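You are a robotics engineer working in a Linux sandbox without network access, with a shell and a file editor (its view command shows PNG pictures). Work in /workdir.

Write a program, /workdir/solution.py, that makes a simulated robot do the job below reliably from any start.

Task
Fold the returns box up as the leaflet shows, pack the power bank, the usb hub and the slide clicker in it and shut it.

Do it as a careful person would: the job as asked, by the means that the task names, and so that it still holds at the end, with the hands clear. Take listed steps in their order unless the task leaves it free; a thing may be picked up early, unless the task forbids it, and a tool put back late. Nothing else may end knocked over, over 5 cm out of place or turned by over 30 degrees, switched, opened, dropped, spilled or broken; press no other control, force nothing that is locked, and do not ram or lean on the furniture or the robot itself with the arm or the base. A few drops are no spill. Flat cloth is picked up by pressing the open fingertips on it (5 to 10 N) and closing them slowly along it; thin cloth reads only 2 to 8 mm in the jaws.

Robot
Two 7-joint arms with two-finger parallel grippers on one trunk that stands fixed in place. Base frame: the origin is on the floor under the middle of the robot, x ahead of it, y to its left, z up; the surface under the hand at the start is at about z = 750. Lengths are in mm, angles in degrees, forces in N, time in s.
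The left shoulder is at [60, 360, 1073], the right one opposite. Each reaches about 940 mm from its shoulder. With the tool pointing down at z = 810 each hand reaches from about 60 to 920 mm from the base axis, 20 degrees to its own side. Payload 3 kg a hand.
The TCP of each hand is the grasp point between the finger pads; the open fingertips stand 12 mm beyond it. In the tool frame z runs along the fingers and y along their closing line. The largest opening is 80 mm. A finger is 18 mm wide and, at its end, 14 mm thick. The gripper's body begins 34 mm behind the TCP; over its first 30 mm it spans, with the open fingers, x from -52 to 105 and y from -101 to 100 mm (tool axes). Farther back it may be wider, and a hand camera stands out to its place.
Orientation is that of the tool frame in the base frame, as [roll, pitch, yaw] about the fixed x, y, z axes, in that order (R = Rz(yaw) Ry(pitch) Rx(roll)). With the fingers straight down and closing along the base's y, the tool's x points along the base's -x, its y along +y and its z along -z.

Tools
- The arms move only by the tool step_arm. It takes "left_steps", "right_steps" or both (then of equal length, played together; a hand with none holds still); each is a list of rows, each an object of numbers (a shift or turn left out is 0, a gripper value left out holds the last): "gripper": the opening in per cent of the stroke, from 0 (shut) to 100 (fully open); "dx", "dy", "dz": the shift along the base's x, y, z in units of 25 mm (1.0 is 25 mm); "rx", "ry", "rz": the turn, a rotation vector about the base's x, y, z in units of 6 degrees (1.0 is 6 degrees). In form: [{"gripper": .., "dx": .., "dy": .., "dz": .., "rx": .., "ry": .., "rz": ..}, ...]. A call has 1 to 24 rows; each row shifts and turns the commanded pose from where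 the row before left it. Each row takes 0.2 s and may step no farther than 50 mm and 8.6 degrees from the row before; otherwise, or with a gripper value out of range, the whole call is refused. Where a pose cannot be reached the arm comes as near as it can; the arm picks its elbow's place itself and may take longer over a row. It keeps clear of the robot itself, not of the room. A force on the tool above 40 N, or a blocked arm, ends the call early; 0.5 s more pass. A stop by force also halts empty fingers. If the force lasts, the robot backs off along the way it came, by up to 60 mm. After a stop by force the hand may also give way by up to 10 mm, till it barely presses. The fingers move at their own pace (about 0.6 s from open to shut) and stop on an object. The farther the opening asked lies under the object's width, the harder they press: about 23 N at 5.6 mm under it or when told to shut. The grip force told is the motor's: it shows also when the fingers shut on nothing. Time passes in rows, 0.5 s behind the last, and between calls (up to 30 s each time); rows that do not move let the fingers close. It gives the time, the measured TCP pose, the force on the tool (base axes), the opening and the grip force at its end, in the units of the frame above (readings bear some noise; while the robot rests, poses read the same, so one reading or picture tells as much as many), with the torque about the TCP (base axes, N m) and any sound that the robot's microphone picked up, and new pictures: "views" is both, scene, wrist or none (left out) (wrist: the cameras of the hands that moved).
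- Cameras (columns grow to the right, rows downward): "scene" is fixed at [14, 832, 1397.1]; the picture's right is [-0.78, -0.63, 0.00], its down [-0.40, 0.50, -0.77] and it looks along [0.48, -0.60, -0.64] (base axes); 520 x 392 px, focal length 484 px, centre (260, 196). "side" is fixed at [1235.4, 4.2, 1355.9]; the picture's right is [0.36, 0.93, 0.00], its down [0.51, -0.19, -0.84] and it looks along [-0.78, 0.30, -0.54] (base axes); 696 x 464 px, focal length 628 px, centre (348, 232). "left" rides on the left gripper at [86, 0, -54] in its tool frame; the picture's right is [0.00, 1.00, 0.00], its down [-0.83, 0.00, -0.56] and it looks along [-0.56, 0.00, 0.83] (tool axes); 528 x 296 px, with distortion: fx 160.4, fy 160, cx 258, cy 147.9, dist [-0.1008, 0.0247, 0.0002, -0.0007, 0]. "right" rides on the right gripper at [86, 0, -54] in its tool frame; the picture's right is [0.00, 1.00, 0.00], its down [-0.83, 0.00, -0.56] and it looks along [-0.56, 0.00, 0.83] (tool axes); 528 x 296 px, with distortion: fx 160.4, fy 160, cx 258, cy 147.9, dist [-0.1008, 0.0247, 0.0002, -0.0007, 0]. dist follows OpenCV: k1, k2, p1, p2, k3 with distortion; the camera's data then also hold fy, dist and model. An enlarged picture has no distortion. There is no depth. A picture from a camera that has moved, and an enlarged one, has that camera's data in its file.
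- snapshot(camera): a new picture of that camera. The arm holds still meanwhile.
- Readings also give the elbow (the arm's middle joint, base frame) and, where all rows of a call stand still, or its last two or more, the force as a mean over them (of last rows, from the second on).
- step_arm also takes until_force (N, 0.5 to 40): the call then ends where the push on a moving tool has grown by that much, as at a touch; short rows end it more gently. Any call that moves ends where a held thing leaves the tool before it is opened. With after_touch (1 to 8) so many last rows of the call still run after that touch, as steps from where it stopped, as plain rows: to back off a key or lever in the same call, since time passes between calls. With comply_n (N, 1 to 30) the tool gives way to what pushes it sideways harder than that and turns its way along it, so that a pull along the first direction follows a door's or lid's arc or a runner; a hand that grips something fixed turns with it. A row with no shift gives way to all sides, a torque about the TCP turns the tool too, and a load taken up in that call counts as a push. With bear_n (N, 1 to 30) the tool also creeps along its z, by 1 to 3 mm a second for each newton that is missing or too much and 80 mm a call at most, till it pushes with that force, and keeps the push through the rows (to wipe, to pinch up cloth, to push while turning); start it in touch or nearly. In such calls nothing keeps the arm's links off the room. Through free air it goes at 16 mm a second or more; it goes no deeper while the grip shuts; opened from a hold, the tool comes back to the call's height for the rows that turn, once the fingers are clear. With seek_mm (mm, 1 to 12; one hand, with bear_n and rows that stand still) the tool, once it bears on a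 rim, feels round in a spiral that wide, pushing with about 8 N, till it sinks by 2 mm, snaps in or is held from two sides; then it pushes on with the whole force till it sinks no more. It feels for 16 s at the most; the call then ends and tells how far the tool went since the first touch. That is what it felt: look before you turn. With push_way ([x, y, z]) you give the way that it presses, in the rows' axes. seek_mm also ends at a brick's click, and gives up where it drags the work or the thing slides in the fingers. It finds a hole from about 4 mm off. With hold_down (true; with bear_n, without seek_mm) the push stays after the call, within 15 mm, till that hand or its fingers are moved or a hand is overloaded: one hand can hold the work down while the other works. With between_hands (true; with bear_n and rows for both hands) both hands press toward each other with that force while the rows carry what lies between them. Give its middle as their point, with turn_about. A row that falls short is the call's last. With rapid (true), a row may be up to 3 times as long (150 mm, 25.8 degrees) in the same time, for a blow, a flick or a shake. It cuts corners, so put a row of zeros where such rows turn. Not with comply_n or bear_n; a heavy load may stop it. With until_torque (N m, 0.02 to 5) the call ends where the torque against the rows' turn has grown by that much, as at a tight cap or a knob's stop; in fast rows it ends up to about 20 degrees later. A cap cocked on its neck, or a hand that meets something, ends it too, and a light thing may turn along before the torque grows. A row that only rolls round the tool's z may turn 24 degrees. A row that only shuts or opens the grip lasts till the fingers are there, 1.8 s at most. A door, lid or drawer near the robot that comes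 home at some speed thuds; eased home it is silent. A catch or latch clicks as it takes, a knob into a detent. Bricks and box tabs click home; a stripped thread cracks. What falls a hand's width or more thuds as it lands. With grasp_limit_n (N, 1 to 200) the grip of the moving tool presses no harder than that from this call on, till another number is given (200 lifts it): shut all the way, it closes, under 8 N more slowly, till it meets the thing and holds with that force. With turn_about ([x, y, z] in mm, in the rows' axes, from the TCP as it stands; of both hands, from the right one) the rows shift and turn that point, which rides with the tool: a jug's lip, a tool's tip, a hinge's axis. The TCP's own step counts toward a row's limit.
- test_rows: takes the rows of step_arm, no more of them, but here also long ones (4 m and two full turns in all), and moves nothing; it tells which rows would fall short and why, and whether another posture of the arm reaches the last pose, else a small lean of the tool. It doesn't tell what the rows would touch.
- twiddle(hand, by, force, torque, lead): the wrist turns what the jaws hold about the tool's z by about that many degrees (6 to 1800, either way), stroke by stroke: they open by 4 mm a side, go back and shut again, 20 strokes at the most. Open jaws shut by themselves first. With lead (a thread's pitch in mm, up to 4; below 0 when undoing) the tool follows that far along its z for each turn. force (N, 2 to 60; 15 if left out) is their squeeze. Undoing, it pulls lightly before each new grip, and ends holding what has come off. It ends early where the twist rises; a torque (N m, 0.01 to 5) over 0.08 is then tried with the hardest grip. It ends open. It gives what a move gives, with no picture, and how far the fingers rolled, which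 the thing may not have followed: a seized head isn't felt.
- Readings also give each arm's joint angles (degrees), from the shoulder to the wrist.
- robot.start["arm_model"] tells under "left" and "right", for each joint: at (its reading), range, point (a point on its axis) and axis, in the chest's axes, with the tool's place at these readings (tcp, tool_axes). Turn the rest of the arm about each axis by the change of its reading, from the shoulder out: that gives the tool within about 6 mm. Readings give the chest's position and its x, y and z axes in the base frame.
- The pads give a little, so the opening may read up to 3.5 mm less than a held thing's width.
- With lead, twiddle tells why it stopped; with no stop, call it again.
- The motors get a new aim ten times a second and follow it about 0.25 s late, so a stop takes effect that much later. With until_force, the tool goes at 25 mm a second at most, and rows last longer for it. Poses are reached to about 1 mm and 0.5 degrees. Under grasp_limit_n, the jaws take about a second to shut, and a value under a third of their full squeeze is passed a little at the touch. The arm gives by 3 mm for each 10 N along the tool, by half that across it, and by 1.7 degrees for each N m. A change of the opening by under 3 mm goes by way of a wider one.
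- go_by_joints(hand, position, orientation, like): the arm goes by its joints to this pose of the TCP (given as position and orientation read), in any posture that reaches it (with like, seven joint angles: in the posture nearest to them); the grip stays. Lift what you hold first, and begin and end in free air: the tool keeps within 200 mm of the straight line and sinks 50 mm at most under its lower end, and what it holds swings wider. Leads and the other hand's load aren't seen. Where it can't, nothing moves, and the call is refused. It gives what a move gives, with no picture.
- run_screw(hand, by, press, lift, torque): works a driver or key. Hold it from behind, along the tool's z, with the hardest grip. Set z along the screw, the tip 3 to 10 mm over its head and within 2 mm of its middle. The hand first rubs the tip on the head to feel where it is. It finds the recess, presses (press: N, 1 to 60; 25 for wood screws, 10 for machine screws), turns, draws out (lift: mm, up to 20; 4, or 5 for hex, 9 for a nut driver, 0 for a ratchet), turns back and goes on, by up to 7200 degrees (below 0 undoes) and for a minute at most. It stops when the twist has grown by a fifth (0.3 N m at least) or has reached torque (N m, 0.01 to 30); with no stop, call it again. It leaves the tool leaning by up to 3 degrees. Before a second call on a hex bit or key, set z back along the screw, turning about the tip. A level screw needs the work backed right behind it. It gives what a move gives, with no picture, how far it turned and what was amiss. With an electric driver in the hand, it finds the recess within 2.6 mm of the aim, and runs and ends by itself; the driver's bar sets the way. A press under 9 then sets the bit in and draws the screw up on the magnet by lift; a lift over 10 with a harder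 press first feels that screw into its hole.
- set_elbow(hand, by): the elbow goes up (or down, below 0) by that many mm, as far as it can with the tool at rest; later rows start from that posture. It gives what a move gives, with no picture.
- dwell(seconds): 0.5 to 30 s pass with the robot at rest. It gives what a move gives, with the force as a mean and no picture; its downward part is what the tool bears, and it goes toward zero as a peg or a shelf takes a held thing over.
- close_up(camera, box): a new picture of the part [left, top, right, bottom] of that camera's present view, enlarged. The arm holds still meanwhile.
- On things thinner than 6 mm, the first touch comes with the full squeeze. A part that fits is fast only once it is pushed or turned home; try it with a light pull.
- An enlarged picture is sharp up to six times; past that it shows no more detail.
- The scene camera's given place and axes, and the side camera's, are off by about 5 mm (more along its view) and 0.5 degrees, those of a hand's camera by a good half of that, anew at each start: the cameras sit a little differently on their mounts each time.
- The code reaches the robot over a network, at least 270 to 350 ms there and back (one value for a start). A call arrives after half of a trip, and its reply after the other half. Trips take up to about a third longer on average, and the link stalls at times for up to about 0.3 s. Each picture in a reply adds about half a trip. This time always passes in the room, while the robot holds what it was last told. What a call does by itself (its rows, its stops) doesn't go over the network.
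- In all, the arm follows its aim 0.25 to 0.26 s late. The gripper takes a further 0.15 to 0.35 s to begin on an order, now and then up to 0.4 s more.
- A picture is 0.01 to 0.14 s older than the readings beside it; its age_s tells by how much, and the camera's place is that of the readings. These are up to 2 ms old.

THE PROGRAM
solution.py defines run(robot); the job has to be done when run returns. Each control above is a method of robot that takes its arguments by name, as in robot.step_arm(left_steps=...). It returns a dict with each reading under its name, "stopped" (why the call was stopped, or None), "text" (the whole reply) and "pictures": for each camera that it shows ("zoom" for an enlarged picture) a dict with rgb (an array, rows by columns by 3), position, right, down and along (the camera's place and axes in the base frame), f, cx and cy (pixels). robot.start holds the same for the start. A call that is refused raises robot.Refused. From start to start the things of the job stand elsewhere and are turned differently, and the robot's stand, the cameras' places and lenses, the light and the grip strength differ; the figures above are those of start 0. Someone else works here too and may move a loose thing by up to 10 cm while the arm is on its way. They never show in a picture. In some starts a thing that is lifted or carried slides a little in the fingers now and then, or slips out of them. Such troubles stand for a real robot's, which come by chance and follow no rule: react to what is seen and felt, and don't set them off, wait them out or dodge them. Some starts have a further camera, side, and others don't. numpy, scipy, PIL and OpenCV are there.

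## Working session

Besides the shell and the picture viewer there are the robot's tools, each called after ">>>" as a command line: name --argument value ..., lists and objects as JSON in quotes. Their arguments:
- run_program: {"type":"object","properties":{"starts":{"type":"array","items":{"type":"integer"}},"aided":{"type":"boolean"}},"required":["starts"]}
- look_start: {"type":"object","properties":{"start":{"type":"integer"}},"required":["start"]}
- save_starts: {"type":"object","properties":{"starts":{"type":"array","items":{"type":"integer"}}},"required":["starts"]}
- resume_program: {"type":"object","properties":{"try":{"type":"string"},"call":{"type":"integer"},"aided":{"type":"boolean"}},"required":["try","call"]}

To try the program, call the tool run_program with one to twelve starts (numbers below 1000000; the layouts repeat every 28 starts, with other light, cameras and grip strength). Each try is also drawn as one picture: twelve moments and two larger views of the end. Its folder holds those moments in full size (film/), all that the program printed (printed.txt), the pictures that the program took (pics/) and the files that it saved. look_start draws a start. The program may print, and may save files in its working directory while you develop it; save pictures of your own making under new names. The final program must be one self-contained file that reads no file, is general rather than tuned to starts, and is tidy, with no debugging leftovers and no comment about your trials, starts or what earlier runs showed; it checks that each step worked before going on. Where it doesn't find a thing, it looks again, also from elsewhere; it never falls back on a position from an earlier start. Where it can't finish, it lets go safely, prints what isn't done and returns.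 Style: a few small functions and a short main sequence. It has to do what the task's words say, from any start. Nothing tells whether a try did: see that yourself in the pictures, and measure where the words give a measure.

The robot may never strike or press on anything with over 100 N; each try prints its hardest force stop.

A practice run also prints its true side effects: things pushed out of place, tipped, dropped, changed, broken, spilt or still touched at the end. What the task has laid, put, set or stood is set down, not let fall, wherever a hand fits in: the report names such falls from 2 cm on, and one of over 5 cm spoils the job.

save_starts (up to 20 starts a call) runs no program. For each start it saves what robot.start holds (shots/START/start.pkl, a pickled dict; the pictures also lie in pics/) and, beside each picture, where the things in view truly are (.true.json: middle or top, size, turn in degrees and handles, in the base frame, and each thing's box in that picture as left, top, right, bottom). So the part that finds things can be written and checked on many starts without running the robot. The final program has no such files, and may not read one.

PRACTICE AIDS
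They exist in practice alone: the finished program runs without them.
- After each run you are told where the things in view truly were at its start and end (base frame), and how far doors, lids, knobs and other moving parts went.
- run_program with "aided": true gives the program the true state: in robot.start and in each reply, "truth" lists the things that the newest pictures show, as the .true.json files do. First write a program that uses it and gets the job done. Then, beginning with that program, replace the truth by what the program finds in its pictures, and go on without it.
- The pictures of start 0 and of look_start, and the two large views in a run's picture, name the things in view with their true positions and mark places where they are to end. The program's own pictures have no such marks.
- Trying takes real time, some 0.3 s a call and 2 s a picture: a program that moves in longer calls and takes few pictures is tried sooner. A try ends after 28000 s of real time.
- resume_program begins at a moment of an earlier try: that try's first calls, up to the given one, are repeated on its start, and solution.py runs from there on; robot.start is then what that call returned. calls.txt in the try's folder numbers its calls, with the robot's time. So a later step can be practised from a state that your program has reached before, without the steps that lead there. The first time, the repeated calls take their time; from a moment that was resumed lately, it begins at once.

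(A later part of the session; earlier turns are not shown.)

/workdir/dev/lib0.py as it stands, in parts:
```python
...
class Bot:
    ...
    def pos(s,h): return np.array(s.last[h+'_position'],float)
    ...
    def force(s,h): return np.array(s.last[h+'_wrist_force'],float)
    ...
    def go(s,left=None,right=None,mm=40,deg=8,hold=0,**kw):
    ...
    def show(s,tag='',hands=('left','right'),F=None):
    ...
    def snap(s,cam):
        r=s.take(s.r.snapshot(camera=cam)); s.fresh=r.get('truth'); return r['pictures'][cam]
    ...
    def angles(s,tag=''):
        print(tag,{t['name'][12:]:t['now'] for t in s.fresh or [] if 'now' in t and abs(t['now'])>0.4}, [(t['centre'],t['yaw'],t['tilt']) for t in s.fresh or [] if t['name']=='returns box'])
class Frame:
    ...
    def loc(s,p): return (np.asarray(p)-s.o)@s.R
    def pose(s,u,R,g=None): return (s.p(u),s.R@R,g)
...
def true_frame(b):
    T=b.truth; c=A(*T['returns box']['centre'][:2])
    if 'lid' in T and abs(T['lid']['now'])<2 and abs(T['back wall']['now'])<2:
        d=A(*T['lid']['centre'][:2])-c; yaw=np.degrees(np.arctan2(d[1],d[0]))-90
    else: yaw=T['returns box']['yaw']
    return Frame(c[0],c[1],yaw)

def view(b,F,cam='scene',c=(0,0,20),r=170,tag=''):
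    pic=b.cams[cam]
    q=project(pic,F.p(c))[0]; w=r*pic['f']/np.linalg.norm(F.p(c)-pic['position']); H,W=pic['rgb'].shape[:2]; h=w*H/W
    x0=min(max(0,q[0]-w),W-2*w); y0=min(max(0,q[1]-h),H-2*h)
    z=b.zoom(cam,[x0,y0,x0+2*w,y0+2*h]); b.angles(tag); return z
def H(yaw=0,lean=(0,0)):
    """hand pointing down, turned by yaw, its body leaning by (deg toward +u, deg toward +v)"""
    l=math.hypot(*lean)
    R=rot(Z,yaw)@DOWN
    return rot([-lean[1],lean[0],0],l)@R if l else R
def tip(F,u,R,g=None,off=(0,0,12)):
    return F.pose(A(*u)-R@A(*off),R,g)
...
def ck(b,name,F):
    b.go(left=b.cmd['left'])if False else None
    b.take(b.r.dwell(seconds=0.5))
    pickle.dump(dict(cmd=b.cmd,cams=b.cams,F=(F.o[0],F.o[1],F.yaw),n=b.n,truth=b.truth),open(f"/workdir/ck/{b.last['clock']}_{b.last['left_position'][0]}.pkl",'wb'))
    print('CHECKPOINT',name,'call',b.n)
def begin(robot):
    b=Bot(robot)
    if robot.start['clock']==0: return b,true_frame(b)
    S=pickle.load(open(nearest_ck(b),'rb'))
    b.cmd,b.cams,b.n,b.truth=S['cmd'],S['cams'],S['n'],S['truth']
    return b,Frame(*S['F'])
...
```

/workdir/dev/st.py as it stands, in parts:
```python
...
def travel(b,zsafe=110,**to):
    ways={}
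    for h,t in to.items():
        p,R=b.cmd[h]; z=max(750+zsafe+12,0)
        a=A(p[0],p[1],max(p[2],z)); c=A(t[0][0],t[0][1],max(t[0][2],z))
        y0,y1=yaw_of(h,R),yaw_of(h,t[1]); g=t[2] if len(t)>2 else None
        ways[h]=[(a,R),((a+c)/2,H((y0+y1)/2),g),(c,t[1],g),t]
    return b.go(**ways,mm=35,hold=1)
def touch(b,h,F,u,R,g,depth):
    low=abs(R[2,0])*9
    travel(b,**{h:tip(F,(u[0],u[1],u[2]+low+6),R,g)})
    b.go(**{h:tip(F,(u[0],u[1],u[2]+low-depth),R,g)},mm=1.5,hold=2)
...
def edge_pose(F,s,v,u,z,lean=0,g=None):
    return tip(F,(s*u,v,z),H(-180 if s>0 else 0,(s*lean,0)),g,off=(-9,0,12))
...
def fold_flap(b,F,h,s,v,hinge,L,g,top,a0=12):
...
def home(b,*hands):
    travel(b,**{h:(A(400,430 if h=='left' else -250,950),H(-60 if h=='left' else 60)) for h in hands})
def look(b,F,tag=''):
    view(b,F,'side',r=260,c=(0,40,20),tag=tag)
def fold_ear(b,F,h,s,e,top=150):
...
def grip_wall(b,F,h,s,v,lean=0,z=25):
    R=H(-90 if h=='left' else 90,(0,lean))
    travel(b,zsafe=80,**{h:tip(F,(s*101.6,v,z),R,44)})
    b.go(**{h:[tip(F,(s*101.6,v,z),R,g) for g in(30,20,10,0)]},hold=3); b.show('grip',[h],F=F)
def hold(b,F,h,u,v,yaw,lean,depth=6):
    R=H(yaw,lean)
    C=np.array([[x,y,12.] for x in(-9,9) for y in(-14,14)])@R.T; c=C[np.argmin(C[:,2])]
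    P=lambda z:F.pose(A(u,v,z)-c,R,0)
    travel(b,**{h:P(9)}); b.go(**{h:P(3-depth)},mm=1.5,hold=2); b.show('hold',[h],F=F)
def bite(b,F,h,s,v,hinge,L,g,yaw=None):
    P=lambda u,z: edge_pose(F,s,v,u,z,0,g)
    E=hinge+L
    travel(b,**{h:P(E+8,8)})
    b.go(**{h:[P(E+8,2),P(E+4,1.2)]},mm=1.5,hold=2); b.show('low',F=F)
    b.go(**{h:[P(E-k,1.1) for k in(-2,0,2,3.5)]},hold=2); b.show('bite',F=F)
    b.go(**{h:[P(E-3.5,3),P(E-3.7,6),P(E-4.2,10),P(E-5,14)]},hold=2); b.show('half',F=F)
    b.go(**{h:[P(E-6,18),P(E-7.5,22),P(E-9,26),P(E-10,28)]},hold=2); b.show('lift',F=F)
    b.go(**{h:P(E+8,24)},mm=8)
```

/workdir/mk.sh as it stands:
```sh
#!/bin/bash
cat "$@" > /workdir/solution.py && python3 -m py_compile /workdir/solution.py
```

>>> run_program --starts '[3,11]' --aided true

```text
start 3: the program ran to its end; ended at 37 s after 15 calls; force stops 0; side effects: returns box is still touched; picture: runs/022_start3/film.png
truly, at the start (base frame, mm): returns box middle [518.0, 137.0, 751.0], turned -8.0 degrees; power bank middle [324.0, -186.0, 760.0], turned -174.0 degrees; returns box inside top [518.0, 139.0, 753.0], turned -8.0 degrees; usb hub middle [484.0, -183.0, 759.0], turned 43.0 degrees; slide clicker middle [394.0, -232.0, 760.0], turned -12.0 degrees; returns box back wall middle [533.0, 239.0, 751.0], turned to -0.0 degrees (shut 90.0, open 0.0); returns box right back ear middle [658.0, 220.0, 751.0], turned to 0.0 degrees (shut 90.0, open 0.0); returns box lid middle [547.0, 335.0, 751.0], turned to 0.0 degrees (shut 90.0, open 0.0); returns box right side middle [644.0, 119.0, 751.0], turned to 0.0 degrees (shut 90.0, open 0.0); returns box left back ear middle [407.0, 257.0, 751.0], turned to 0.0 degrees (shut 90.0, open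 0.0); returns box right lid wing middle [663.0, 321.0, 751.0], turned to 0.0 degrees (shut 90.0, open 0.0); returns box inner wall middle [495.0, -20.0, 751.0], turned to -0.0 degrees (shut 90.0, open 0.0); returns box left side middle [392.0, 156.0, 751.0], turned to 0.0 degrees (shut 90.0, open 0.0); returns box left lid wing middle [432.0, 355.0, 751.0], turned to 0.0 degrees (shut 90.0, open 0.0); returns box front wall middle [503.0, 36.0, 751.0], turned to -0.0 degrees (shut 90.0, open 0.0); leaflet middle [844.0, 226.0, 883.0], turned -109.0 degrees
truly, at the end (base frame, mm): returns box middle [520.0, 137.0, 751.0], turned -9.0 degrees; power bank middle [324.0, -186.0, 760.0], turned -174.0 degrees; returns box inside top [521.0, 139.0, 753.0], turned -9.0 degrees; usb hub middle [484.0, -183.0, 759.0], turned 43.0 degrees; slide clicker middle [394.0, -232.0, 760.0], turned -12.0 degrees; returns box left side middle [395.0, 157.0, 751.0], turned to 0.0 degrees (shut 90.0, open 0.0); returns box front wall middle [505.0, 36.0, 751.0], turned to 0.0 degrees (shut 90.0, open 0.0); returns box wall top middle [500.0, 8.0, 752.0], turned to -0.0 degrees (shut 90.0, open 0.0); returns box left back ear middle [410.0, 257.0, 752.0], turned to 0.0 degrees (shut 90.0, open 0.0); returns box right side middle [646.0, 118.0, 752.0], turned to 0.0 degrees (shut 90.0, open 0.0); returns box right front ear middle [630.0, 17.0, 752.0], turned to 0.0 degrees (shut 90.0, open 0.0); returns box inner wall middle [496.0, -20.0, 752.0], turned to -0.0 degrees (shut 90.0, open 0.0); returns box left front ear middle [379.0, 55.0, 752.0], turned to 0.0 degrees (shut 90.0, open 0.0); returns box back wall middle [536.0, 238.0, 751.0], turned to 0.0 degrees (shut 90.0, open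 0.0); returns box right back ear middle [661.0, 219.0, 752.0], turned to 0.0 degrees (shut 90.0, open 0.0); returns box left lid wing middle [436.0, 355.0, 752.0], turned to -0.0 degrees (shut 90.0, open 0.0)
truly, parts that move: returns box back wall turns from 90 (shut) to 0 (open) degrees: -0 at the start, -0 to -0 on the way, 0 at the end; returns box right back ear turns from 90 (shut) to 0 (open) degrees: 0 at the start, 0 to 0 on the way, 0 at the end; returns box lid turns from 90 (shut) to 0 (open) degrees: 0 at the start, 0 to 0 on the way, -0 at the end; returns box right side turns from 90 (shut) to 0 (open) degrees: 0 at the start, 0 to 0 on the way, 0 at the end; returns box left back ear turns from 90 (shut) to 0 (open) degrees: 0 at the start, 0 to 0 on the way, 0 at the end; returns box right lid wing turns from 90 (shut) to 0 (open) degrees: 0 at the start, 0 to 0 on the way, 0 at the end; returns box inner wall turns from 90 (shut) to 0 (open) degrees: -0 at the start, -0 to -0 on the way, -0 at the end; returns box left side turns from 90 (shut) to 0 (open) degrees: 0 at the start, 0 to 1.3 on the way, 0 at the end
'size': [96.0, 34.0, 19.0], 'yaw': 43.0, 'tilt': 0, 'foot_top_z': [750.0, 769.0]}, {'name': 'slide clicker', 'centre': [394.0, -232.0, 760.0], 'size': [36.0, 100.0, 20.0], 'yaw': -12.0, 'tilt': 0, 'foot_top_z': [750.0, 770.0]}, {'name': 'returns box left side', 'centre': [395.0, 157.0, 751.0], 'moves': 'turns', 'axis': [0.15, 0.99, 0.0], 'pivot': [420.0, 153.0, 751.0], 'now': 0.0, 'shut_open': [90.0, 0.0]}, {'name': 'returns box front wall', 'centre': [505.0, 36.0, 751.0], 'moves': 'turns', 'axis': [-0.99, 0.15, 0.0], 'pivot': [509.0, 62.0, 751.0], 'now': 0.0, 'shut_open': [90.0, 0.0]}, {'name': 'returns box wall top', 'centre': [500.0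, 8.0, 752.0], 'moves': 'turns', 'axis': [-0.99, 0.15, 0.0], 'pivot': [501.0, 11.0, 752.0], 'now': -0.0, 'shut_open': [90.0, 0.0]}, {'name': 'returns box left back ear', 'centre': [410.0, 257.0, 752.0], 'handles': [[424.0, 277.0, 752.0]], 'moves': 'turns', 'axis': [0.99, -0.15, 0.0], 'pivot': [405.0, 229.0, 751.0], 'now': 0.0, 'shut_open': [90.0, 0.0]}, {'name': 'returns box right side', 'centre': [646.0, 118.0, 752.0], 'moves': 'turns', 'axis': [-0.15, -0.99, 0.0], 'pivot': [621.0, 122.0, 751.0], 'now': 0.0, 'shut_open': [90.0, 0.0]}, {'name': 'returns box right front ear', 'centre': [630.0, 17.0, 752.0], 'handles': [[623.0, -5.0, 752.0]], 'moves': 'turns', 'axis': [-0.99, 0.15, 0.0], 'pivot': [635.0, 46.0, 752.0], 'now': 0.0, 'shut_open': [90.0, 0.0]}, {'name': 'returns box inner wall', 'centre': [496.0, -20.0, 752.0], 'handles': [[493.0, -37.0, 752.0]], 'moves': 'turns', 'axis': [-0.99, 0.15, 0.0], 'pivot': [500.0, 4.0, 752.0], 'now': -0.0, 'shut_open': [90.0, 0.0]}, {'name': 'returns box left front ear', 'centre': [379.0, 55.0, 752.0], 'handles': [[386.0, 31.0, 752.0]], 'moves': 'turns', 'axis': [-0.99, 0.15, 0.0], 'pivot': [383.0, 84.0, 751.0], 'now': 0.0, 'shut_open': [90.0, 0.0]}, {'name': 'returns box back wall', 'centre': [536.0, 238.0, 751.0], 'moves': 'turns', 'axis': [0.99, -0.15, 0.0], 'pivot': [532.0, 213.0, 751.0], 'now': 0.0, 'shut_open': [90.0, 0.0]}, {'name': 'returns box right back ear', 'centre': [661.0, 219.0, 752.0], 'handles': [[660.0, 241.0, 752.0]], 'moves': 'turns', 'axis': [0.99, -0.15, 0.0], 'pivot': [658.0, 190.0, 752.0], 'now': 0.0, 'shut_open': [90.0, 0.0]}, {'name': 'returns box left lid wing', 'centre': [436.0, 355.0, 752.0], 'handles': [[422.0, 369.0, 752.0]], 'moves': 'turns', 'axis': [0.15, 0.99, 0.0], 'pivot': [455.0, 349.0, 752.0], 'now':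 -0.0, 'shut_open': [90.0, 0.0]}], 'pictures': {}}

start 11: the program ran to its end; ended at 37 s after 15 calls; force stops 0; side effects: returns box is still touched; picture: runs/022_start11/film.png
truly, at the start (base frame, mm): returns box middle [575.0, 242.0, 751.0], turned 15.0 degrees; power bank middle [444.0, -135.0, 760.0], turned 85.0 degrees; returns box inside top [575.0, 244.0, 753.0], turned 15.0 degrees; usb hub middle [739.0, -1.0, 759.0], turned -53.0 degrees; slide clicker middle [638.0, -137.0, 760.0], turned 76.0 degrees; returns box left side middle [453.0, 209.0, 751.0], turned to 0.0 degrees (shut 90.0, open 0.0); returns box left back ear middle [426.0, 307.0, 751.0], turned to 0.0 degrees (shut 90.0, open 0.0); returns box back wall middle [548.0, 341.0, 751.0], turned to -0.0 degrees (shut 90.0, open 0.0); returns box left front ear middle [480.0, 110.0, 751.0], turned to -0.0 degrees (shut 90.0, open 0.0); returns box front wall middle [602.0, 144.0, 751.0], turned to -0.0 degrees (shut 90.0, open 0.0); returns box left lid wing middle [409.0, 407.0, 751.0], turned to 0.0 degrees (shut 90.0, open 0.0); returns box wall top middle [610.0, 116.0, 751.0], turned to -0.0 degrees (shut 90.0, open 0.0); returns box lid middle [522.0, 434.0, 751.0], turned to 0.0 degrees (shut 90.0, open 0.0); returns box inner wall middle [617.0, 88.0, 751.0], turned to -0.0 degrees (shut 90.0, open 0.0); returns box right side middle [698.0, 276.0, 751.0], turned to 0.0 degrees (shut 90.0, open 0.0); returns box right back ear middle [671.0, 374.0, 751.0], turned to 0.0 degrees (shut 90.0, open 0.0)
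truly, at the end (base frame, mm): returns box middle [576.0, 242.0, 751.0], turned 16.0 degrees; power bank middle [444.0, -135.0, 760.0], turned 85.0 degrees; returns box inside top [576.0, 244.0, 753.0], turned 16.0 degrees; usb hub middle [739.0, -1.0, 759.0], turned -53.0 degrees; slide clicker middle [638.0, -137.0, 760.0], turned 76.0 degrees; returns box left side middle [454.0, 208.0, 752.0], turned to 0.3 degrees (shut 90.0, open 0.0); returns box back wall middle [549.0, 341.0, 751.0], turned to 0.0 degrees (shut 90.0, open 0.0); returns box left front ear middle [481.0, 110.0, 752.0], turned to 0.0 degrees (shut 90.0, open 0.0); returns box right side middle [699.0, 276.0, 751.0], turned to 0.0 degrees (shut 90.0, open 0.0); returns box right back ear middle [672.0, 374.0, 752.0], turned to 0.0 degrees (shut 90.0, open 0.0); returns box left back ear middle [427.0, 307.0, 752.0], turned to 0.0 degrees (shut 90.0, open 0.0); returns box front wall middle [604.0, 144.0, 752.0], turned to 0.0 degrees (shut 90.0, open 0.0); returns box lid middle [523.0, 434.0, 752.0], turned to -0.0 degrees (shut 90.0, open 0.0); returns box right front ear middle [726.0, 178.0, 752.0], turned to -0.0 degrees (shut 90.0, open 0.0); returns box wall top middle [611.0, 116.0, 752.0], turned to 0.0 degrees (shut 90.0, open 0.0); returns box right lid wing middle [635.0, 469.0, 751.0], turned to 0.0 degrees (shut 90.0, open 0.0)
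truly, parts that move: returns box left side turns from 90 (shut) to 0 (open) degrees: 0 at the start, 0 to 0.3 on the way, 0.3 at the end; returns box left back ear turns from 90 (shut) to 0 (open) degrees: 0 at the start, 0 to 0 on the way, 0 at the end; returns box back wall turns from 90 (shut) to 0 (open) degrees: -0 at the start, -0 to -0 on the way, 0 at the end; returns box left front ear turns from 90 (shut) to 0 (open) degrees: -0 at the start, -0 to -0 on the way, 0 at the end; returns box front wall turns from 90 (shut) to 0 (open) degrees: -0 at the start, -0 to -0 on the way, 0 at the end; returns box left lid wing turns from 90 (shut) to 0 (open) degrees: 0 at the start, 0 to 0 on the way, 0 at the end; returns box wall top turns from 90 (shut) to 0 (open) degrees: -0 at the start, -0 to -0 on the way, 0 at the end; returns box lid turns from 90 (shut) to 0 (open) degrees: 0 at the start, 0 to 0 on the way, -0 at the end
re': [739.0, -1.0, 759.0], 'size': [96.0, 34.0, 19.0], 'yaw': -53.0, 'tilt': 0, 'foot_top_z': [750.0, 769.0]}, {'name': 'slide clicker', 'centre': [638.0, -137.0, 760.0], 'size': [36.0, 100.0, 20.0], 'yaw': 76.0, 'tilt': 0, 'foot_top_z': [750.0, 770.0]}, {'name': 'returns box left side', 'centre': [454.0, 208.0, 752.0], 'moves': 'turns', 'axis': [-0.27, 0.96, 0.0], 'pivot': [479.0, 215.0, 751.0], 'now': 0.3, 'shut_open': [90.0, 0.0]}, {'name': 'returns box back wall', 'centre': [549.0, 341.0, 751.0], 'moves': 'turns', 'axis': [0.96, 0.27, 0.0], 'pivot': [556.0, 316.0, 751.0], 'now': 0.0, 'shut_open': [90.0, 0.0]}, {'name': 'returns box left front ear', 'centre': [481.0, 110.0, 752.0], 'handles': [[497.0, 91.0, 752.0]], 'moves': 'turns', 'axis': [-0.96, -0.27, 0.01], 'pivot': [473.0, 138.0, 752.0], 'now': 0.0, 'shut_open': [90.0, 0.0]}, {'name':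 'returns box right side', 'centre': [699.0, 276.0, 751.0], 'moves': 'turns', 'axis': [0.27, -0.96, 0.0], 'pivot': [674.0, 270.0, 751.0], 'now': 0.0, 'shut_open': [90.0, 0.0]}, {'name': 'returns box right back ear', 'centre': [672.0, 374.0, 752.0], 'handles': [[662.0, 394.0, 752.0]], 'moves': 'turns', 'axis': [0.96, 0.27, 0.0], 'pivot': [680.0, 347.0, 751.0], 'now': 0.0, 'shut_open': [90.0, 0.0]}, {'name': 'returns box left back ear', 'centre': [427.0, 307.0, 752.0], 'handles': [[431.0, 330.0, 752.0]], 'moves': 'turns', 'axis': [0.96, 0.27, -0.01], 'pivot': [434.0, 279.0, 752.0], 'now': 0.0, 'shut_open': [90.0, 0.0]}, {'name': 'returns box front wall', 'centre': [604.0, 144.0, 752.0], 'moves': 'turns', 'axis': [-0.96, -0.27, 0.0], 'pivot': [597.0, 169.0, 752.0], 'now': 0.0, 'shut_open': [90.0, 0.0]}, {'name': 'returns box lid', 'centre': [523.0, 434.0, 752.0], 'moves': 'turns', 'axis': [0.96, 0.27, 0.0], 'pivot': [542.0, 365.0, 752.0], 'now': -0.0, 'shut_open': [90.0, 0.0]}, {'name': 'returns box right front ear', 'centre': [726.0, 178.0, 752.0], 'handles': [[728.0, 155.0, 752.0]], 'moves': 'turns', 'axis': [-0.96, -0.27, 0.0], 'pivot': [719.0, 206.0, 752.0], 'now': -0.0, 'shut_open': [90.0, 0.0]}, {'name': 'returns box wall top', 'centre': [611.0, 116.0, 752.0], 'moves': 'turns', 'axis': [-0.96, -0.27, 0.0], 'pivot': [611.0, 119.0, 752.0], 'now': 0.0, 'shut_open': [90.0, 0.0]}, {'name': 'returns box right lid wing', 'centre': [635.0, 469.0, 751.0], 'handles': [[646.0, 484.0, 751.0]], 'moves': 'turns', 'axis': [0.27, -0.96, 0.0], 'pivot': [617.0, 460.0, 751.0], 'now': 0.0, 'shut_open': [90.0, 0.0]}], 'pictures': {}}
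```

```bash
cd /workdir; for s in 3 11; do cut -c1-250 runs/022_start$s/printed.txt | head -12; done; grep -o "'text': '[^']*'" runs/022_start3/printed.txt | cut -c1-900; grep -o '"text": "[^"]*"' runs/022_start3/printed.txt | cut -c1-900; grep -o "^{.\{600\}" runs/022_start3/printed.txt
```

```text
hold 7.3 r p[ 34.5 -41.7  18.3] e[0.4 0.8 4.1] f[-3.1 -2.6  8.8] o0.0 g31.2 
low 13.4 l p[-166.7   20.    13.7] e[-0.7 -0.   0.5] f[ 0.1  0.1 -0.2] o70.1 g0.0 | r p[ 34.8 -41.6  18.3] e[0.7 0.9 4.1] f[-1.5 -1.   9.2] o0.0 g30.9 
bite 15.5 l p[-160.1   20.7   13.2] e[-1.6  0.7  0.1] f[-2.4  1.2  1. ] o70.1 g0.0 | r p[ 35.3 -41.6  18.2] e[1.2 0.9 4. ] f[ 0.4 -0.8  8.1] o0.0 g31.2 
half 17.6 l p[-156.9   20.1   25.8] e[ 0.1  0.1 -0.2] f[-0.5 -1.  -0.2] o70.1 g0.0 | r p[ 35.5 -41.6  18.2] e[1.4 0.9 4. ] f[0.  0.4 8.5] o0.0 g31.6 
lift 19.7 l p[-152.6   20.2   39.6] e[-0.6  0.2 -0.4] f[-0.3 -1.   0.9] o70.1 g0.2 | r p[ 35.5 -41.6  18.2] e[1.4 0.9 4. ] f[0.2 0.  8. ] o0.0 g31.0 
 {'left side': 1.3} [([519.0, 137.0, 751.0], -9.0, 0)]
90 28.7 l p[-113.6   20.8   56.2] e[0.2 0.8 0.5] f[-0.5  0.1 -0.3] o70.1 g0.0 | r p[ 35.6 -42.   18.3] e[2.7 0.8 4.1] f[ 1.5 -0.1  8.2] o0.0 g31.0 
over158 32.6 l p[-75.1  19.9  29.2] e[-1.2 -0.1  0.2] f[-0.3 -0.   0.2] o70.1 g0.0 | r p[ 35.5 -42.   18.3] e[2.6 0.8 4.1] f[ 1.3 -0.6  8.3] o0.0 g31.4 
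 {} [([520.0, 137.0, 751.0], -9.0, 0)]
{'stopped': None, 'text': 'right hand would fall short: row 1 (row 1: the arm is stretched; short by 554.0 mm and 0.0 degrees; no clear posture reaches the last pose from here)', 'right hand would fall short': 'row 1 (row 1: the arm is stretched; sho
hold 6.8 l p[34.5 41.9 18.1] e[ 0.4 -0.6  3.9] f[-3.8  1.4 12.5] o0.1 g22.5 
low 14.1 l p[34.9 41.8 18.1] e[ 0.8 -0.7  3.9] f[-3.6  0.4 12.4] o0.1 g22.5 | r p[-166.3  -20.1   13.4] e[-0.3 -0.1  0.2] f[ 0.1  0.8 -0.2] o70.0 g0.2 
bite 16.2 l p[35.4 42.  17.9] e[ 1.2 -0.5  3.7] f[-1.3 -0.2  9.5] o0.1 g22.6 | r p[-160.   -20.1   13.7] e[-1.5 -0.1  0.6] f[-3.1  0.8  0.6] o70.0 g0.1 
half 18.2 l p[35.5 42.  17.9] e[ 1.4 -0.5  3.7] f[-0.8  1.2 11.1] o0.1 g22.4 | r p[-156.9  -20.    27.2] e[0.1 0.  1.2] f[-0.1  0.2 -0.2] o70.0 g0.1 
lift 20.3 l p[35.6 42.1 17.9] e[ 1.5 -0.5  3.7] f[-0.6 -0.2 10.8] o0.1 g22.4 | r p[-151.9  -20.1   40.6] e[ 0.1 -0.1  0.6] f[0.4 0.6 0.5] o70.0 g0.0 
 {} [([576.0, 242.0, 751.0], 16.0, 0)]
90 29.0 l p[34.6 42.3 18. ] e[ 1.5 -0.5  3.8] f[-2.2 -0.  10.7] o0.1 g23.0 | r p[-113.5  -20.6   57.3] e[ 0.4 -0.6  1.6] f[0.1 0.3 0.4] o70.0 g0.1 
over158 32.9 l p[34.6 42.3 17.9] e[ 1.5 -0.5  3.7] f[-1.6 -0.1 10.1] o0.1 g22.4 | r p[-74.1 -20.7  29.4] e[-0.1 -0.7  0.4] f[-0.1 -0.9  0.9] o70.0 g0.0 
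 {} [([576.0, 242.0, 751.0], 16.0, 0)]
{'stopped': None, 'text': 'right hand would fall short: row 1 (row 1: the arm is stretched; short by 549.0 mm and 0.0 degrees; no clear posture reaches the last pose from here)', 'right hand would fall short': 'row 1 (row 1: the arm is stretched; sho
'text': 'right hand would fall short: row 1 (row 1: the arm is stretched; short by 554.0 mm and 0.0 degrees; no clear posture reaches the last pose from here)'
{'stopped': None, 'text': 'right hand would fall short: row 1 (row 1: the arm is stretched; short by 554.0 mm and 0.0 degrees; no clear posture reaches the last pose from here)', 'right hand would fall short': 'row 1 (row 1: the arm is stretched; short by 554.0 mm and 0.0 degrees; no clear posture reaches the last pose from here)', 'truth': [{'name': 'returns box', 'centre': [520.0, 137.0, 751.0], 'size': [203.0, 153.0, 3.0], 'yaw': -9.0, 'tilt': 0, 'foot_top_z': [750.0, 753.0]}, {'name': 'power bank', 'centre': [324.0, -186.0, 760.0], 'size': [44.0, 92.0, 20.0], 'yaw': -174.0, 'tilt': 0, 'foot
```

```bash
cd /workdir; cat > dev/e8.py <<'E'
def padpose(F,s,v,u,z,lean,g,h):
    R=H(-90 if h=='left' else 90,(s*lean,0)); k=np.sign(R[0,1])*s
    return tip(F,(s*u,v,z),R,g,off=(0,k*g/2,12))
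def run(robot):
    b,F=begin(robot)
    hold(b,F,'left',55,45,-90,(12,25),depth=9)
    h='right'; E=153
    def trial(kind,z,i,lean=3):
        nonlocal F
        P=(lambda u,z: padpose(F,-1,0,u,z,lean,80,h)) if kind=='pad' else (lambda u,z: edge_pose(F,-1,0,u,z,0,70))
        if kind!=trial.k: travel(b,**{h:P(E+6,8)}); trial.k=kind
        b.go(**{h:[P(E+6,8),P(E+4,z+1.5),P(E+2,z+1)]},mm=3,hold=1)
        b.go(**{h:[P(E+1,z+1),P(E,z+.5),P(E-1,z)]},hold=2); f0=F.R.T@b.force(h); z0=b.pos(h)[2]-P(E,0)[0][2]
        b.go(**{h:P(E-i,z)},mm=1.2,hold=2); f1=F.R.T@b.force(h); z1=b.pos(h)[2]-P(E,0)[0][2]
        b.go(**{h:P(E-i-.6,z+8)},mm=2,hold=2); f2=F.R.T@b.force(h)
        b.snap(h); a=b.truth['left side']['now']
        b.go(**{h:[P(E-i+2,z+2),P(E+6,z+4),P(E+6,14)]},mm=3); b.snap(h); G=true_frame(b)
        print(kind,'z',z,'i',i,'lean',lean,'| z',round(z0,1),round(z1,1),'f',f0,f1,f2,'angle',a,'rest',b.truth['left side']['now'],F.loc(G.o)); F=G
    trial.k=None
    for a in (('pad',1.2,4),('pad',0.5,4),('pad',-.5,4),('pad',1.8,5),('pad',1.2,7),('pad',0.5,2.5),('pad',1,5,7),('x',1.2,4),('x',0.3,4),('x',-.6,4),('x',1,7),('x',-.6,7)): trial(*a)
E
./mk.sh dev/lib0.py dev/st.py dev/e8.py
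```

```text
(no output)
```

>>> run_program --starts '[11]' --aided true

```text
start 11: the program ran to its end; ended at 165 s after 88 calls; force stops 0; side effects: returns box is still touched; picture: runs/023_start11/film.png
truly, at the start (base frame, mm): returns box middle [575.0, 242.0, 751.0], turned 15.0 degrees; power bank middle [444.0, -135.0, 760.0], turned 85.0 degrees; returns box inside top [575.0, 244.0, 753.0], turned 15.0 degrees; usb hub middle [739.0, -1.0, 759.0], turned -53.0 degrees; slide clicker middle [638.0, -137.0, 760.0], turned 76.0 degrees; returns box left side middle [453.0, 209.0, 751.0], turned to 0.0 degrees (shut 90.0, open 0.0); returns box left back ear middle [426.0, 307.0, 751.0], turned to 0.0 degrees (shut 90.0, open 0.0); returns box back wall middle [548.0, 341.0, 751.0], turned to -0.0 degrees (shut 90.0, open 0.0); returns box left front ear middle [480.0, 110.0, 751.0], turned to -0.0 degrees (shut 90.0, open 0.0); returns box front wall middle [602.0, 144.0, 751.0], turned to -0.0 degrees (shut 90.0, open 0.0); returns box left lid wing middle [409.0, 407.0, 751.0], turned to 0.0 degrees (shut 90.0, open 0.0); returns box wall top middle [610.0, 116.0, 751.0], turned to -0.0 degrees (shut 90.0, open 0.0); returns box lid middle [522.0, 434.0, 751.0], turned to 0.0 degrees (shut 90.0, open 0.0); returns box inner wall middle [617.0, 88.0, 751.0], turned to -0.0 degrees (shut 90.0, open 0.0); returns box right side middle [698.0, 276.0, 751.0], turned to 0.0 degrees (shut 90.0, open 0.0); returns box right back ear middle [671.0, 374.0, 751.0], turned to 0.0 degrees (shut 90.0, open 0.0)
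truly, at the end (base frame, mm): returns box middle [584.0, 245.0, 751.0], turned 18.0 degrees; power bank middle [444.0, -135.0, 760.0], turned 85.0 degrees; returns box inside top [583.0, 246.0, 753.0], turned 18.0 degrees; usb hub middle [739.0, -1.0, 759.0], turned -53.0 degrees; slide clicker middle [638.0, -137.0, 760.0], turned 76.0 degrees; returns box left side middle [462.0, 206.0, 752.0], turned to 1.3 degrees (shut 90.0, open 0.0); returns box back wall middle [553.0, 342.0, 751.0], turned to 0.1 degrees (shut 90.0, open 0.0); returns box right side middle [705.0, 283.0, 752.0], turned to 0.1 degrees (shut 90.0, open 0.0); returns box right back ear middle [674.0, 380.0, 752.0], turned to 0.1 degrees (shut 90.0, open 0.0); returns box left back ear middle [432.0, 303.0, 752.0], turned to 0.1 degrees (shut 90.0, open 0.0); returns box left front ear middle [494.0, 109.0, 752.0], turned to 0.0 degrees (shut 90.0, open 0.0); returns box front wall middle [615.0, 147.0, 752.0], turned to 0.1 degrees (shut 90.0, open 0.0); returns box lid middle [524.0, 435.0, 752.0], turned to -0.1 degrees (shut 90.0, open 0.0); returns box right front ear middle [736.0, 185.0, 752.0], turned to -0.0 degrees (shut 90.0, open 0.0); returns box wall top middle [623.0, 120.0, 752.0], turned to -0.0 degrees (shut 90.0, open 0.0); returns box right lid wing middle [634.0, 473.0, 752.0], turned to 0.0 degrees (shut 90.0, open 0.0)
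truly, parts that move: returns box left side turns from 90 (shut) to 0 (open) degrees: 0 at the start, 0 to 7.7 on the way, 1.3 at the end; returns box left back ear turns from 90 (shut) to 0 (open) degrees: 0 at the start, 0 to 0.1 on the way, 0.1 at the end; returns box back wall turns from 90 (shut) to 0 (open) degrees: -0 at the start, -0 to 0.1 on the way, 0.1 at the end; returns box left front ear turns from 90 (shut) to 0 (open) degrees: -0 at the start, -0 to -0 on the way, 0 at the end; returns box front wall turns from 90 (shut) to 0 (open) degrees: -0 at the start, -0 to 0.2 on the way, 0.1 at the end; returns box left lid wing turns from 90 (shut) to 0 (open) degrees: 0 at the start, 0 to 0 on the way, 0 at the end; returns box wall top turns from 90 (shut) to 0 (open) degrees: -0 at the start, -0 to -0 on the way, -0 at the end; returns box lid turns from 90 (shut) to 0 (open) degrees: 0 at the start, -0.1 to 0 on the way, -0.1 at the end
hold 7.2 l p[44.6 41.3 17.8] e[ 0.5 -1.2  6.6] f[-5.7  1.9 17.9] o0.1 g22.5 
pad z 1.2 i 4 lean 3 | z 1.4 1.7 f [ 0.1 -0.2 -1.1] [-2.7 -0.5 -0.1] [-0.1  0.2  0.7] angle 1.3 rest 1.3 [2.2 0.4 0. ]
pad z 0.5 i 4 lean 3 | z 1.0 0.7 f [-0.8 -0.3  0.5] [-4.9  0.2  1.2] [-2.7 -0.9 -1.3] angle 7.7 rest 1.1 [ 1.  -0.3  0. ]
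pad z -0.5 i 4 lean 3 | z 1.2 0.8 f [-0.6 -0.7 -0.6] [-6.4 -1.8  2.2] [-5.9  0.6 -0.9] angle 7.3 rest 1.3 [ 1.  -0.3  0. ]
pad z 1.8 i 5 lean 3 | z 2.4 1.3 f [-2.8  1.3 -0.6] [-8.6 -1.5  1.3] [ 0.7  0.  -0.2] angle 0.8 rest 0.8 [ 1.  -0.3  0. ]
pad z 1.2 i 7 lean 3 | z 2.5 1.0 f [-2.1 -0.2 -0.1] [-12.2  -3.2   2.1] [-0.3 -0.2 -0.8] angle 0.5 rest 0.1 [1.2 0.7 0. ]
pad z 0.5 i 2.5 lean 3 | z 0.9 0.8 f [-3.1 -1.   0.5] [-4.3  0.2  0.8] [-0.4  0.  -1. ] angle 0.8 rest 0.0 [0. 0. 0.]
pad z 1 i 5 lean 7 | z 1.8 1.3 f [-2.   0.2 -0.5] [-9.9 -0.2  1.4] [-0.3  0.4 -0.2] angle 0.1 rest 0.1 [ 1.  -0.3  0. ]
x z 1.2 i 4 lean 3 | z 0.9 0.6 f [-3.7  0.1  0.3] [-9.6 -1.6  1.7] [-9.6 -0.6 -1. ] angle 7.1 rest 1.4 [0. 0. 0.]
x z 0.3 i 4 lean 3 | z 1.0 0.4 f [-2.   0.5 -1. ] [-9.6 -2.8 -0.3] [-9.1 -2.   0.1] angle 7.4 rest 1.1 [0. 0. 0.]
x z -0.6 i 4 lean 3 | z 0.1 0.1 f [-2.2  0.3  2.3] [-11.1  -3.2   5.8] [-7.6 -0.3 -2.1] angle 6.2 rest 1.3 [ 1.  -0.3  0. ]
x z 1 i 7 lean 3 | z 1.1 0.9 f [-2.5  1.2 -0.2] [-13.6  -3.9   4.6] [-10.6  -2.7  -1.6] angle 7.3 rest 1.2 [0. 0. 0.]
x z -0.6 i 7 lean 3 | z 0.5 0.5 f [-0.8  0.  -0.5] [-14.9  -4.5   6.6] [-11.2  -2.2  -1.3] angle 6.6 rest 1.3 [1.3 0.7 0. ]
```

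```bash
cd /workdir
python3 - <<'E'
s=open('/workdir/dev/st.py').read()
i=s.index('def bite(')
s=s[:i]+'''def bite(b,F,h,s,v,hinge,L,g,yaw=None):
    P=lambda u,z: edge_pose(F,s,v,u,z,0,g)
    E=hinge+L
    travel(b,**{h:P(E+6,8)})
    b.go(**{h:[P(E+6,3),P(E+4,1.5),P(E+2,1)]},mm=2,hold=1)
    b.go(**{h:[P(E+1,.8),P(E,.6),P(E-1,.4),P(E-2,.3),P(E-3,.3),P(E-4,.3)]},hold=2); b.show('bite',F=F)
    b.go(**{h:[P(E-4,2),P(E-4.2,4),P(E-4.4,7),P(E-4.8,10),P(E-5.4,14)]},hold=2); b.show('half',F=F)
    b.go(**{h:[P(E-6,18),P(E-7.5,22),P(E-9,26),P(E-10,28)]},hold=2); b.show('lift',F=F)
    b.go(**{h:P(E+8,24)},mm=8)
def let_go(b,h,g=40):
    b.go(**{h:(*b.cmd[h][:2],g)},hold=2)
def carry(b,h,F,G,lift=1):
    p,R=b.cmd[h]; u=F.loc(p); S=F.R.T@R
    n=max(np.linalg.norm(G.o-F.o)/12,abs(G.yaw-F.yaw)/3); way=[]
    for t in np.linspace(0,1,int(n)+2)[1:]:
        o=F.o+(G.o-F.o)*t; way.append(Frame(o[0],o[1],F.yaw+(G.yaw-F.yaw)*t).pose(u+lift*Z,S))
    b.go(**{h:way+[G.pose(u,S)]},hold=2); b.show('carried',[h],F=G)
'''
open('/workdir/dev/st.py','w').write(s)
E
cat > dev/e7.py <<'E'
def run(robot):
    b,F=begin(robot)
    if F.yaw>5: w,o,sv='right','left',-1
    else: w,o,sv='left','right',1
    hold(b,F,o,55,-45*sv,-90 if o=='left' else 90,(12,-25*sv),depth=9)
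    bite(b,F,w,-1,10*sv,101.6,51.4,70); b.snap(w); b.angles(); F=true_frame(b)
    fold_flap(b,F,w,-1,20*sv,101.6,51.4,70,158); look(b,F)
    home(b,'left','right'); look(b,F); F=true_frame(b)
    grip_wall(b,F,'left',-1,30,z=14); G=Frame(540,190,12); carry(b,'left',F,G); let_go(b,'left')
    home(b,'left'); look(b,G); F=true_frame(b); print(F.o,F.yaw)
    ck(b,'moved',F)
    grip_wall(b,F,'right',-1,-25,z=11)
    bite(b,F,'left',1,10,101.6,51.4,70); b.snap('left'); b.angles()
    fold_flap(b,F,'left',1,20,101.6,51.4,70,158); look(b,F)
    let_go(b,'right')
    home(b,'left','right'); look(b,F); F=true_frame(b); print(F.o,F.yaw)
    ck(b,'sides',F)
    touch(b,'left',F,(0,170,3),H(-90),80,4)
    for s in(1,-1):
        fold_ear(b,F,'right',s,-1); look(b,F)
    home(b,'left','right')
    touch(b,'right',F,(0,-160,3),H(90),80,4)
    for s in(1,-1):
        fold_ear(b,F,'left',s,1); look(b,F)
    home(b,'left','right');view(b,F,r=200);look(b,F)
    ck(b,'ears',F)
E
./mk.sh dev/lib0.py dev/st.py dev/e7.py
```

```text
(no output)
```

>>> run_program --starts '[11]' --aided true

```text
start 11: the program ran to its end; ended at 187 s after 74 calls; force stops 0; side effects: none; picture: runs/024_start11/film.png
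truly, at the start (base frame, mm): returns box middle [575.0, 242.0, 751.0], turned 15.0 degrees; power bank middle [444.0, -135.0, 760.0], turned 85.0 degrees; returns box inside top [575.0, 244.0, 753.0], turned 15.0 degrees; usb hub middle [739.0, -1.0, 759.0], turned -53.0 degrees; slide clicker middle [638.0, -137.0, 760.0], turned 76.0 degrees; returns box left side middle [453.0, 209.0, 751.0], turned to 0.0 degrees (shut 90.0, open 0.0); returns box left back ear middle [426.0, 307.0, 751.0], turned to 0.0 degrees (shut 90.0, open 0.0); returns box back wall middle [548.0, 341.0, 751.0], turned to -0.0 degrees (shut 90.0, open 0.0); returns box left front ear middle [480.0, 110.0, 751.0], turned to -0.0 degrees (shut 90.0, open 0.0); returns box front wall middle [602.0, 144.0, 751.0], turned to -0.0 degrees (shut 90.0, open 0.0); returns box left lid wing middle [409.0, 407.0, 751.0], turned to 0.0 degrees (shut 90.0, open 0.0); returns box wall top middle [610.0, 116.0, 751.0], turned to -0.0 degrees (shut 90.0, open 0.0); returns box lid middle [522.0, 434.0, 751.0], turned to 0.0 degrees (shut 90.0, open 0.0); returns box inner wall middle [617.0, 88.0, 751.0], turned to -0.0 degrees (shut 90.0, open 0.0); returns box right side middle [698.0, 276.0, 751.0], turned to 0.0 degrees (shut 90.0, open 0.0); returns box right back ear middle [671.0, 374.0, 751.0], turned to 0.0 degrees (shut 90.0, open 0.0)
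truly, at the end (base frame, mm): returns box middle [573.0, 242.0, 752.0], turned 15.0 degrees; power bank middle [444.0, -135.0, 760.0], turned 85.0 degrees; returns box inside top [572.0, 244.0, 753.0], turned 15.0 degrees; usb hub middle [739.0, -1.0, 759.0], turned -53.0 degrees; slide clicker middle [638.0, -137.0, 760.0], turned 76.0 degrees; returns box left lid wing middle [407.0, 407.0, 752.0], turned to 0.0 degrees (shut 90.0, open 0.0); returns box lid middle [520.0, 434.0, 751.0], turned to 0.0 degrees (shut 90.0, open 0.0); returns box left back ear middle [424.0, 307.0, 752.0], turned to 0.0 degrees (shut 90.0, open 0.0); returns box lid flap middle [496.0, 524.0, 752.0], turned to 0.0 degrees (shut 90.0, open 0.0); returns box back wall middle [546.0, 341.0, 751.0], turned to 0.0 degrees (shut 90.0, open 0.0); returns box left side middle [450.0, 209.0, 752.0], turned to 1.1 degrees (shut 90.0, open 0.0); returns box right lid wing middle [632.0, 468.0, 752.0], turned to 0.0 degrees (shut 90.0, open 0.0); returns box right back ear middle [669.0, 374.0, 752.0], turned to 0.1 degrees (shut 90.0, open 0.0); returns box left front ear middle [477.0, 110.0, 752.0], turned to -0.0 degrees (shut 90.0, open 0.0); returns box right side middle [696.0, 276.0, 752.0], turned to -0.0 degrees (shut 90.0, open 0.0); returns box front wall middle [600.0, 144.0, 752.0], turned to -0.0 degrees (shut 90.0, open 0.0)
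truly, parts that move: returns box left side turns from 90 (shut) to 0 (open) degrees: 0 at the start, 0 to 1.2 on the way, 1.1 at the end; returns box left back ear turns from 90 (shut) to 0 (open) degrees: 0 at the start, 0 to 0 on the way, 0 at the end; returns box back wall turns from 90 (shut) to 0 (open) degrees: -0 at the start, -0 to 0.1 on the way, 0 at the end; returns box left front ear turns from 90 (shut) to 0 (open) degrees: -0 at the start, -0 to -0 on the way, -0 at the end; returns box front wall turns from 90 (shut) to 0 (open) degrees: -0 at the start, -0 to -0 on the way, -0 at the end; returns box left lid wing turns from 90 (shut) to 0 (open) degrees: 0 at the start, 0 to 0 on the way, 0 at the end; returns box wall top turns from 90 (shut) to 0 (open) degrees: -0 at the start, -0.1 to -0 on the way, -0.1 at the end; returns box lid turns from 90 (shut) to 0 (open) degrees: 0 at the start, -0.1 to 0 on the way, 0 at the end
NT moved call 23
grip 66.2 r p[-101.5  -22.7   23.5] e[0.1 2.3 0.5] f[ 0.5 -0.2  0.1] o0.1 g22.4 
bite 75.8 l p[158.1  10.1  12.7] e[0.1 0.1 0.4] f[-0.4 -0.8  0.6] o69.9 g0.1 | r p[-101.3  -22.9   23.5] e[0.3 2.1 0.5] f[0.3 0.6 0.2] o0.1 g22.4 
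half 78.1 l p[155.8   9.6  25.3] e[-0.8 -0.4 -0.7] f[-0.2 -0.6  0.3] o69.9 g0.0 | r p[-101.3  -22.8   23.4] e[0.3 2.2 0.4] f[0.7 0.3 1.2] o0.1 g22.4 
lift 80.2 l p[151.8   9.5  40.4] e[-0.2 -0.5  0.4] f[-1.  -0.1 -0.8] o69.9 g0.1 | r p[-101.2  -22.8   23.4] e[0.4 2.2 0.4] f[-0.8  0.2 -0.2] o0.1 g22.4 
 {'left side': 1.2} [([573.0, 242.0, 752.0], 15.0, 0)]
90 89.4 l p[113.4  19.5  55.7] e[-0.4 -0.5  0. ] f[-0.4 -0.2  0.4] o69.9 g0.0 | r p[-101.3  -22.8   23.4] e[0.3 2.2 0.4] f[-0.2  0.8  0.1] o0.1 g22.7 
over158 93.6 l p[73.2 19.5 29.6] e[-0.7 -0.5  0.6] f[-0.3 -0.1 -0.1] o69.9 g0.1 | r p[-101.2  -22.8   23.5] e[0.4 2.2 0.5] f[0.2 0.4 0.5] o0.1 g22.5 
 {'left side': 1.2} [([573.0, 242.0, 752.0], 15.0, 0)]
 {'left side': 1.2} [([573.0, 242.0, 752.0], 15.0, 0)]
[573. 242. 750.] 15.43172336463006
CHECKPOINT sides call 41
STOPPED None ['right hand out of reach, approached as far as the arm can: row 17 (row 17: the arm is stretched; short by 24.0 mm and 2.0 degrees)']
STOPPED None ['right hand out of reach, approached as far as the arm can: row 1 (row 1: the arm is stretched; short by 31.0 mm and 2.0 degrees)']
ear 117.3 r p[ 100.5 -158.2  103.9] e[0. 0. 0.] f[ 0.2 -0.3 -0.2] o80.1 g0.1 ['right hand out of reach, approached as far as the arm can: row 1 (row 1: the arm is stretched; short by 31.0 mm and 2.0 degrees)']
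 {} [([573.0, 242.0, 752.0], 15.0, 0)]
STOPPED None ['right hand out of reach, approached as far as the arm can: row 2 (row 2: the arm is stretched; short by 12.0 mm and 1.0 degrees)']
 {} [([573.0, 242.0, 751.0], 15.0, 0)]
ear 131.3 r p[-88.  -37.1  42.1] e[0.4 0.1 0.1] f[ 0.1 -0.1  0.5] o30.0 g0.1 
 {'left side': 1.2} [([573.0, 242.0, 752.0], 15.0, 0)]
 {'left side': 1.2} [([573.0, 242.0, 751.0], 15.0, 0)]
ear 158.3 l p[88.7 37.9 43.7] e[0.4 0.7 1.7] f[-0.3  0.3 -0.1] o30.0 g0.1 
 {'left side': 1.2} [([573.0, 242.0, 752.0], 15.0, 0)]
 {'left side': 1.2} [([573.0, 242.0, 752.0], 15.0, 0)]
ear 174.0 l p[-87.4  37.   44.1] e[ 0.9 -0.2  2.1] f[ 0.3 -0.4 -1. ] o29.8 g0.1 
 {'left side': 1.2} [([573.0, 242.0, 752.0], 15.0, 0)]
 {'left side': 1.1} [([573.0, 242.0, 752.0], 15.0, 0)]
 {'left side': 1.1} [([573.0, 242.0, 752.0], 15.0, 0)]
 {'left side': 1.1} [([573.0, 242.0, 752.0], 15.0, 0)]
CHECKPOINT ears call 74
```

```bash
cd /workdir; cut -c1-230 runs/024_start11/printed.txt | head -32
```

```text
hold 7.2 l p[44.5 41.8 17.8] e[ 0.4 -0.7  6.6] f[-6.  2. 18.] o0.1 g22.5 
bite 17.2 l p[45.4 41.6 18. ] e[ 1.3 -0.9  6.8] f[-3.2  1.3 15.6] o0.1 g22.2 | r p[-159.5   -9.4   12.5] e[-1.5  0.6  0.2] f[-5.6 -2.1  3.8] o70.1 g0.1 
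half 19.4 l p[45.8 41.6 18. ] e[ 1.7 -0.9  6.8] f[-1.8  0.8 16. ] o0.1 g22.9 | r p[-156.2   -9.6   25.9] e[ 0.4  0.4 -0.1] f[ 0.5 -0.5 -0.3] o70.0 g0.1 
lift 21.5 l p[45.8 41.6 18. ] e[ 1.7 -0.9  6.8] f[-1.8  0.6 15.4] o0.1 g22.3 | r p[-151.1   -9.3   40.1] e[0.9 0.7 0.1] f[ 0.3  0.2 -0.3] o70.0 g0.1 
 {'left side': 1.2} [([577.0, 242.0, 751.0], 15.0, 0)]
90 30.3 l p[43.9 42.2 18. ] e[ 1.8 -0.9  6.8] f[-1.8 -0.1 16.3] o0.1 g22.0 | r p[-113.4  -19.4   56.1] e[0.4 0.6 0.4] f[-0.2 -0.3  0.7] o70.0 g0.0 
over158 34.1 l p[43.9 42.2 18. ] e[ 1.8 -0.9  6.8] f[-2.3 -0.1 15.2] o0.1 g22.9 | r p[-73.4 -19.7  29.1] e[0.5 0.3 0.1] f[-0.   0.3  0. ] o70.0 g0.0 
 {'left side': 1.2} [([577.0, 242.0, 751.0], 15.0, 0)]
 {'left side': 1.2} [([576.0, 243.0, 752.0], 15.0, 0)]
grip 49.2 l p[-100.5   30.5   26.6] e[1.1 0.5 0.6] f[ 0.2 -0.3  0.1] o0.0 g20.8 
carried 51.9 l p[-100.9   30.9   26.9] e[0.7 0.9 0.9] f[-0.4  0.6 -0.3] o0.0 g21.3 
 {'left side': 1.2} [([576.0, 243.0, 752.0], 15.0, 0)]
[576. 243. 750.] 15.43172336463006
CHECKPOINT moved call 23
grip 66.2 r p[-101.5  -22.7   23.5] e[0.1 2.3 0.5] f[ 0.5 -0.2  0.1] o0.1 g22.4 
bite 75.8 l p[158.1  10.1  12.7] e[0.1 0.1 0.4] f[-0.4 -0.8  0.6] o69.9 g0.1 | r p[-101.3  -22.9   23.5] e[0.3 2.1 0.5] f[0.3 0.6 0.2] o0.1 g22.4 
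half 78.1 l p[155.8   9.6  25.3] e[-0.8 -0.4 -0.7] f[-0.2 -0.6  0.3] o69.9 g0.0 | r p[-101.3  -22.8   23.4] e[0.3 2.2 0.4] f[0.7 0.3 1.2] o0.1 g22.4 
lift 80.2 l p[151.8   9.5  40.4] e[-0.2 -0.5  0.4] f[-1.  -0.1 -0.8] o69.9 g0.1 | r p[-101.2  -22.8   23.4] e[0.4 2.2 0.4] f[-0.8  0.2 -0.2] o0.1 g22.4 
 {'left side': 1.2} [([573.0, 242.0, 752.0], 15.0, 0)]
90 89.4 l p[113.4  19.5  55.7] e[-0.4 -0.5  0. ] f[-0.4 -0.2  0.4] o69.9 g0.0 | r p[-101.3  -22.8   23.4] e[0.3 2.2 0.4] f[-0.2  0.8  0.1] o0.1 g22.7 
over158 93.6 l p[73.2 19.5 29.6] e[-0.7 -0.5  0.6] f[-0.3 -0.1 -0.1] o69.9 g0.1 | r p[-101.2  -22.8   23.5] e[0.4 2.2 0.5] f[0.2 0.4 0.5] o0.1 g22.5 
 {'left side': 1.2} [([573.0, 242.0, 752.0], 15.0, 0)]
 {'left side': 1.2} [([573.0, 242.0, 752.0], 15.0, 0)]
[573. 242. 750.] 15.43172336463006
CHECKPOINT sides call 41
STOPPED None ['right hand out of reach, approached as far as the arm can: row 17 (row 17: the arm is stretched; short by 24.0 mm and 2.0 degrees)']
STOPPED None ['right hand out of reach, approached as far as the arm can: row 1 (row 1: the arm is stretched; short by 31.0 mm and 2.0 degrees)']
ear 117.3 r p[ 100.5 -158.2  103.9] e[0. 0. 0.] f[ 0.2 -0.3 -0.2] o80.1 g0.1 ['right hand out of reach, approached as far as the arm can: row 1 (row 1: the arm is stretched; short by 31.0 mm and 2.0 degrees)']
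 {} [([573.0, 242.0, 752.0], 15.0, 0)]
STOPPED None ['right hand out of reach, approached as far as the arm can: row 2 (row 2: the arm is stretched; short by 12.0 mm and 1.0 degrees)']
 {} [([573.0, 242.0, 751.0], 15.0, 0)]
ear 131.3 r p[-88.  -37.1  42.1] e[0.4 0.1 0.1] f[ 0.1 -0.1  0.5] o30.0 g0.1 
```

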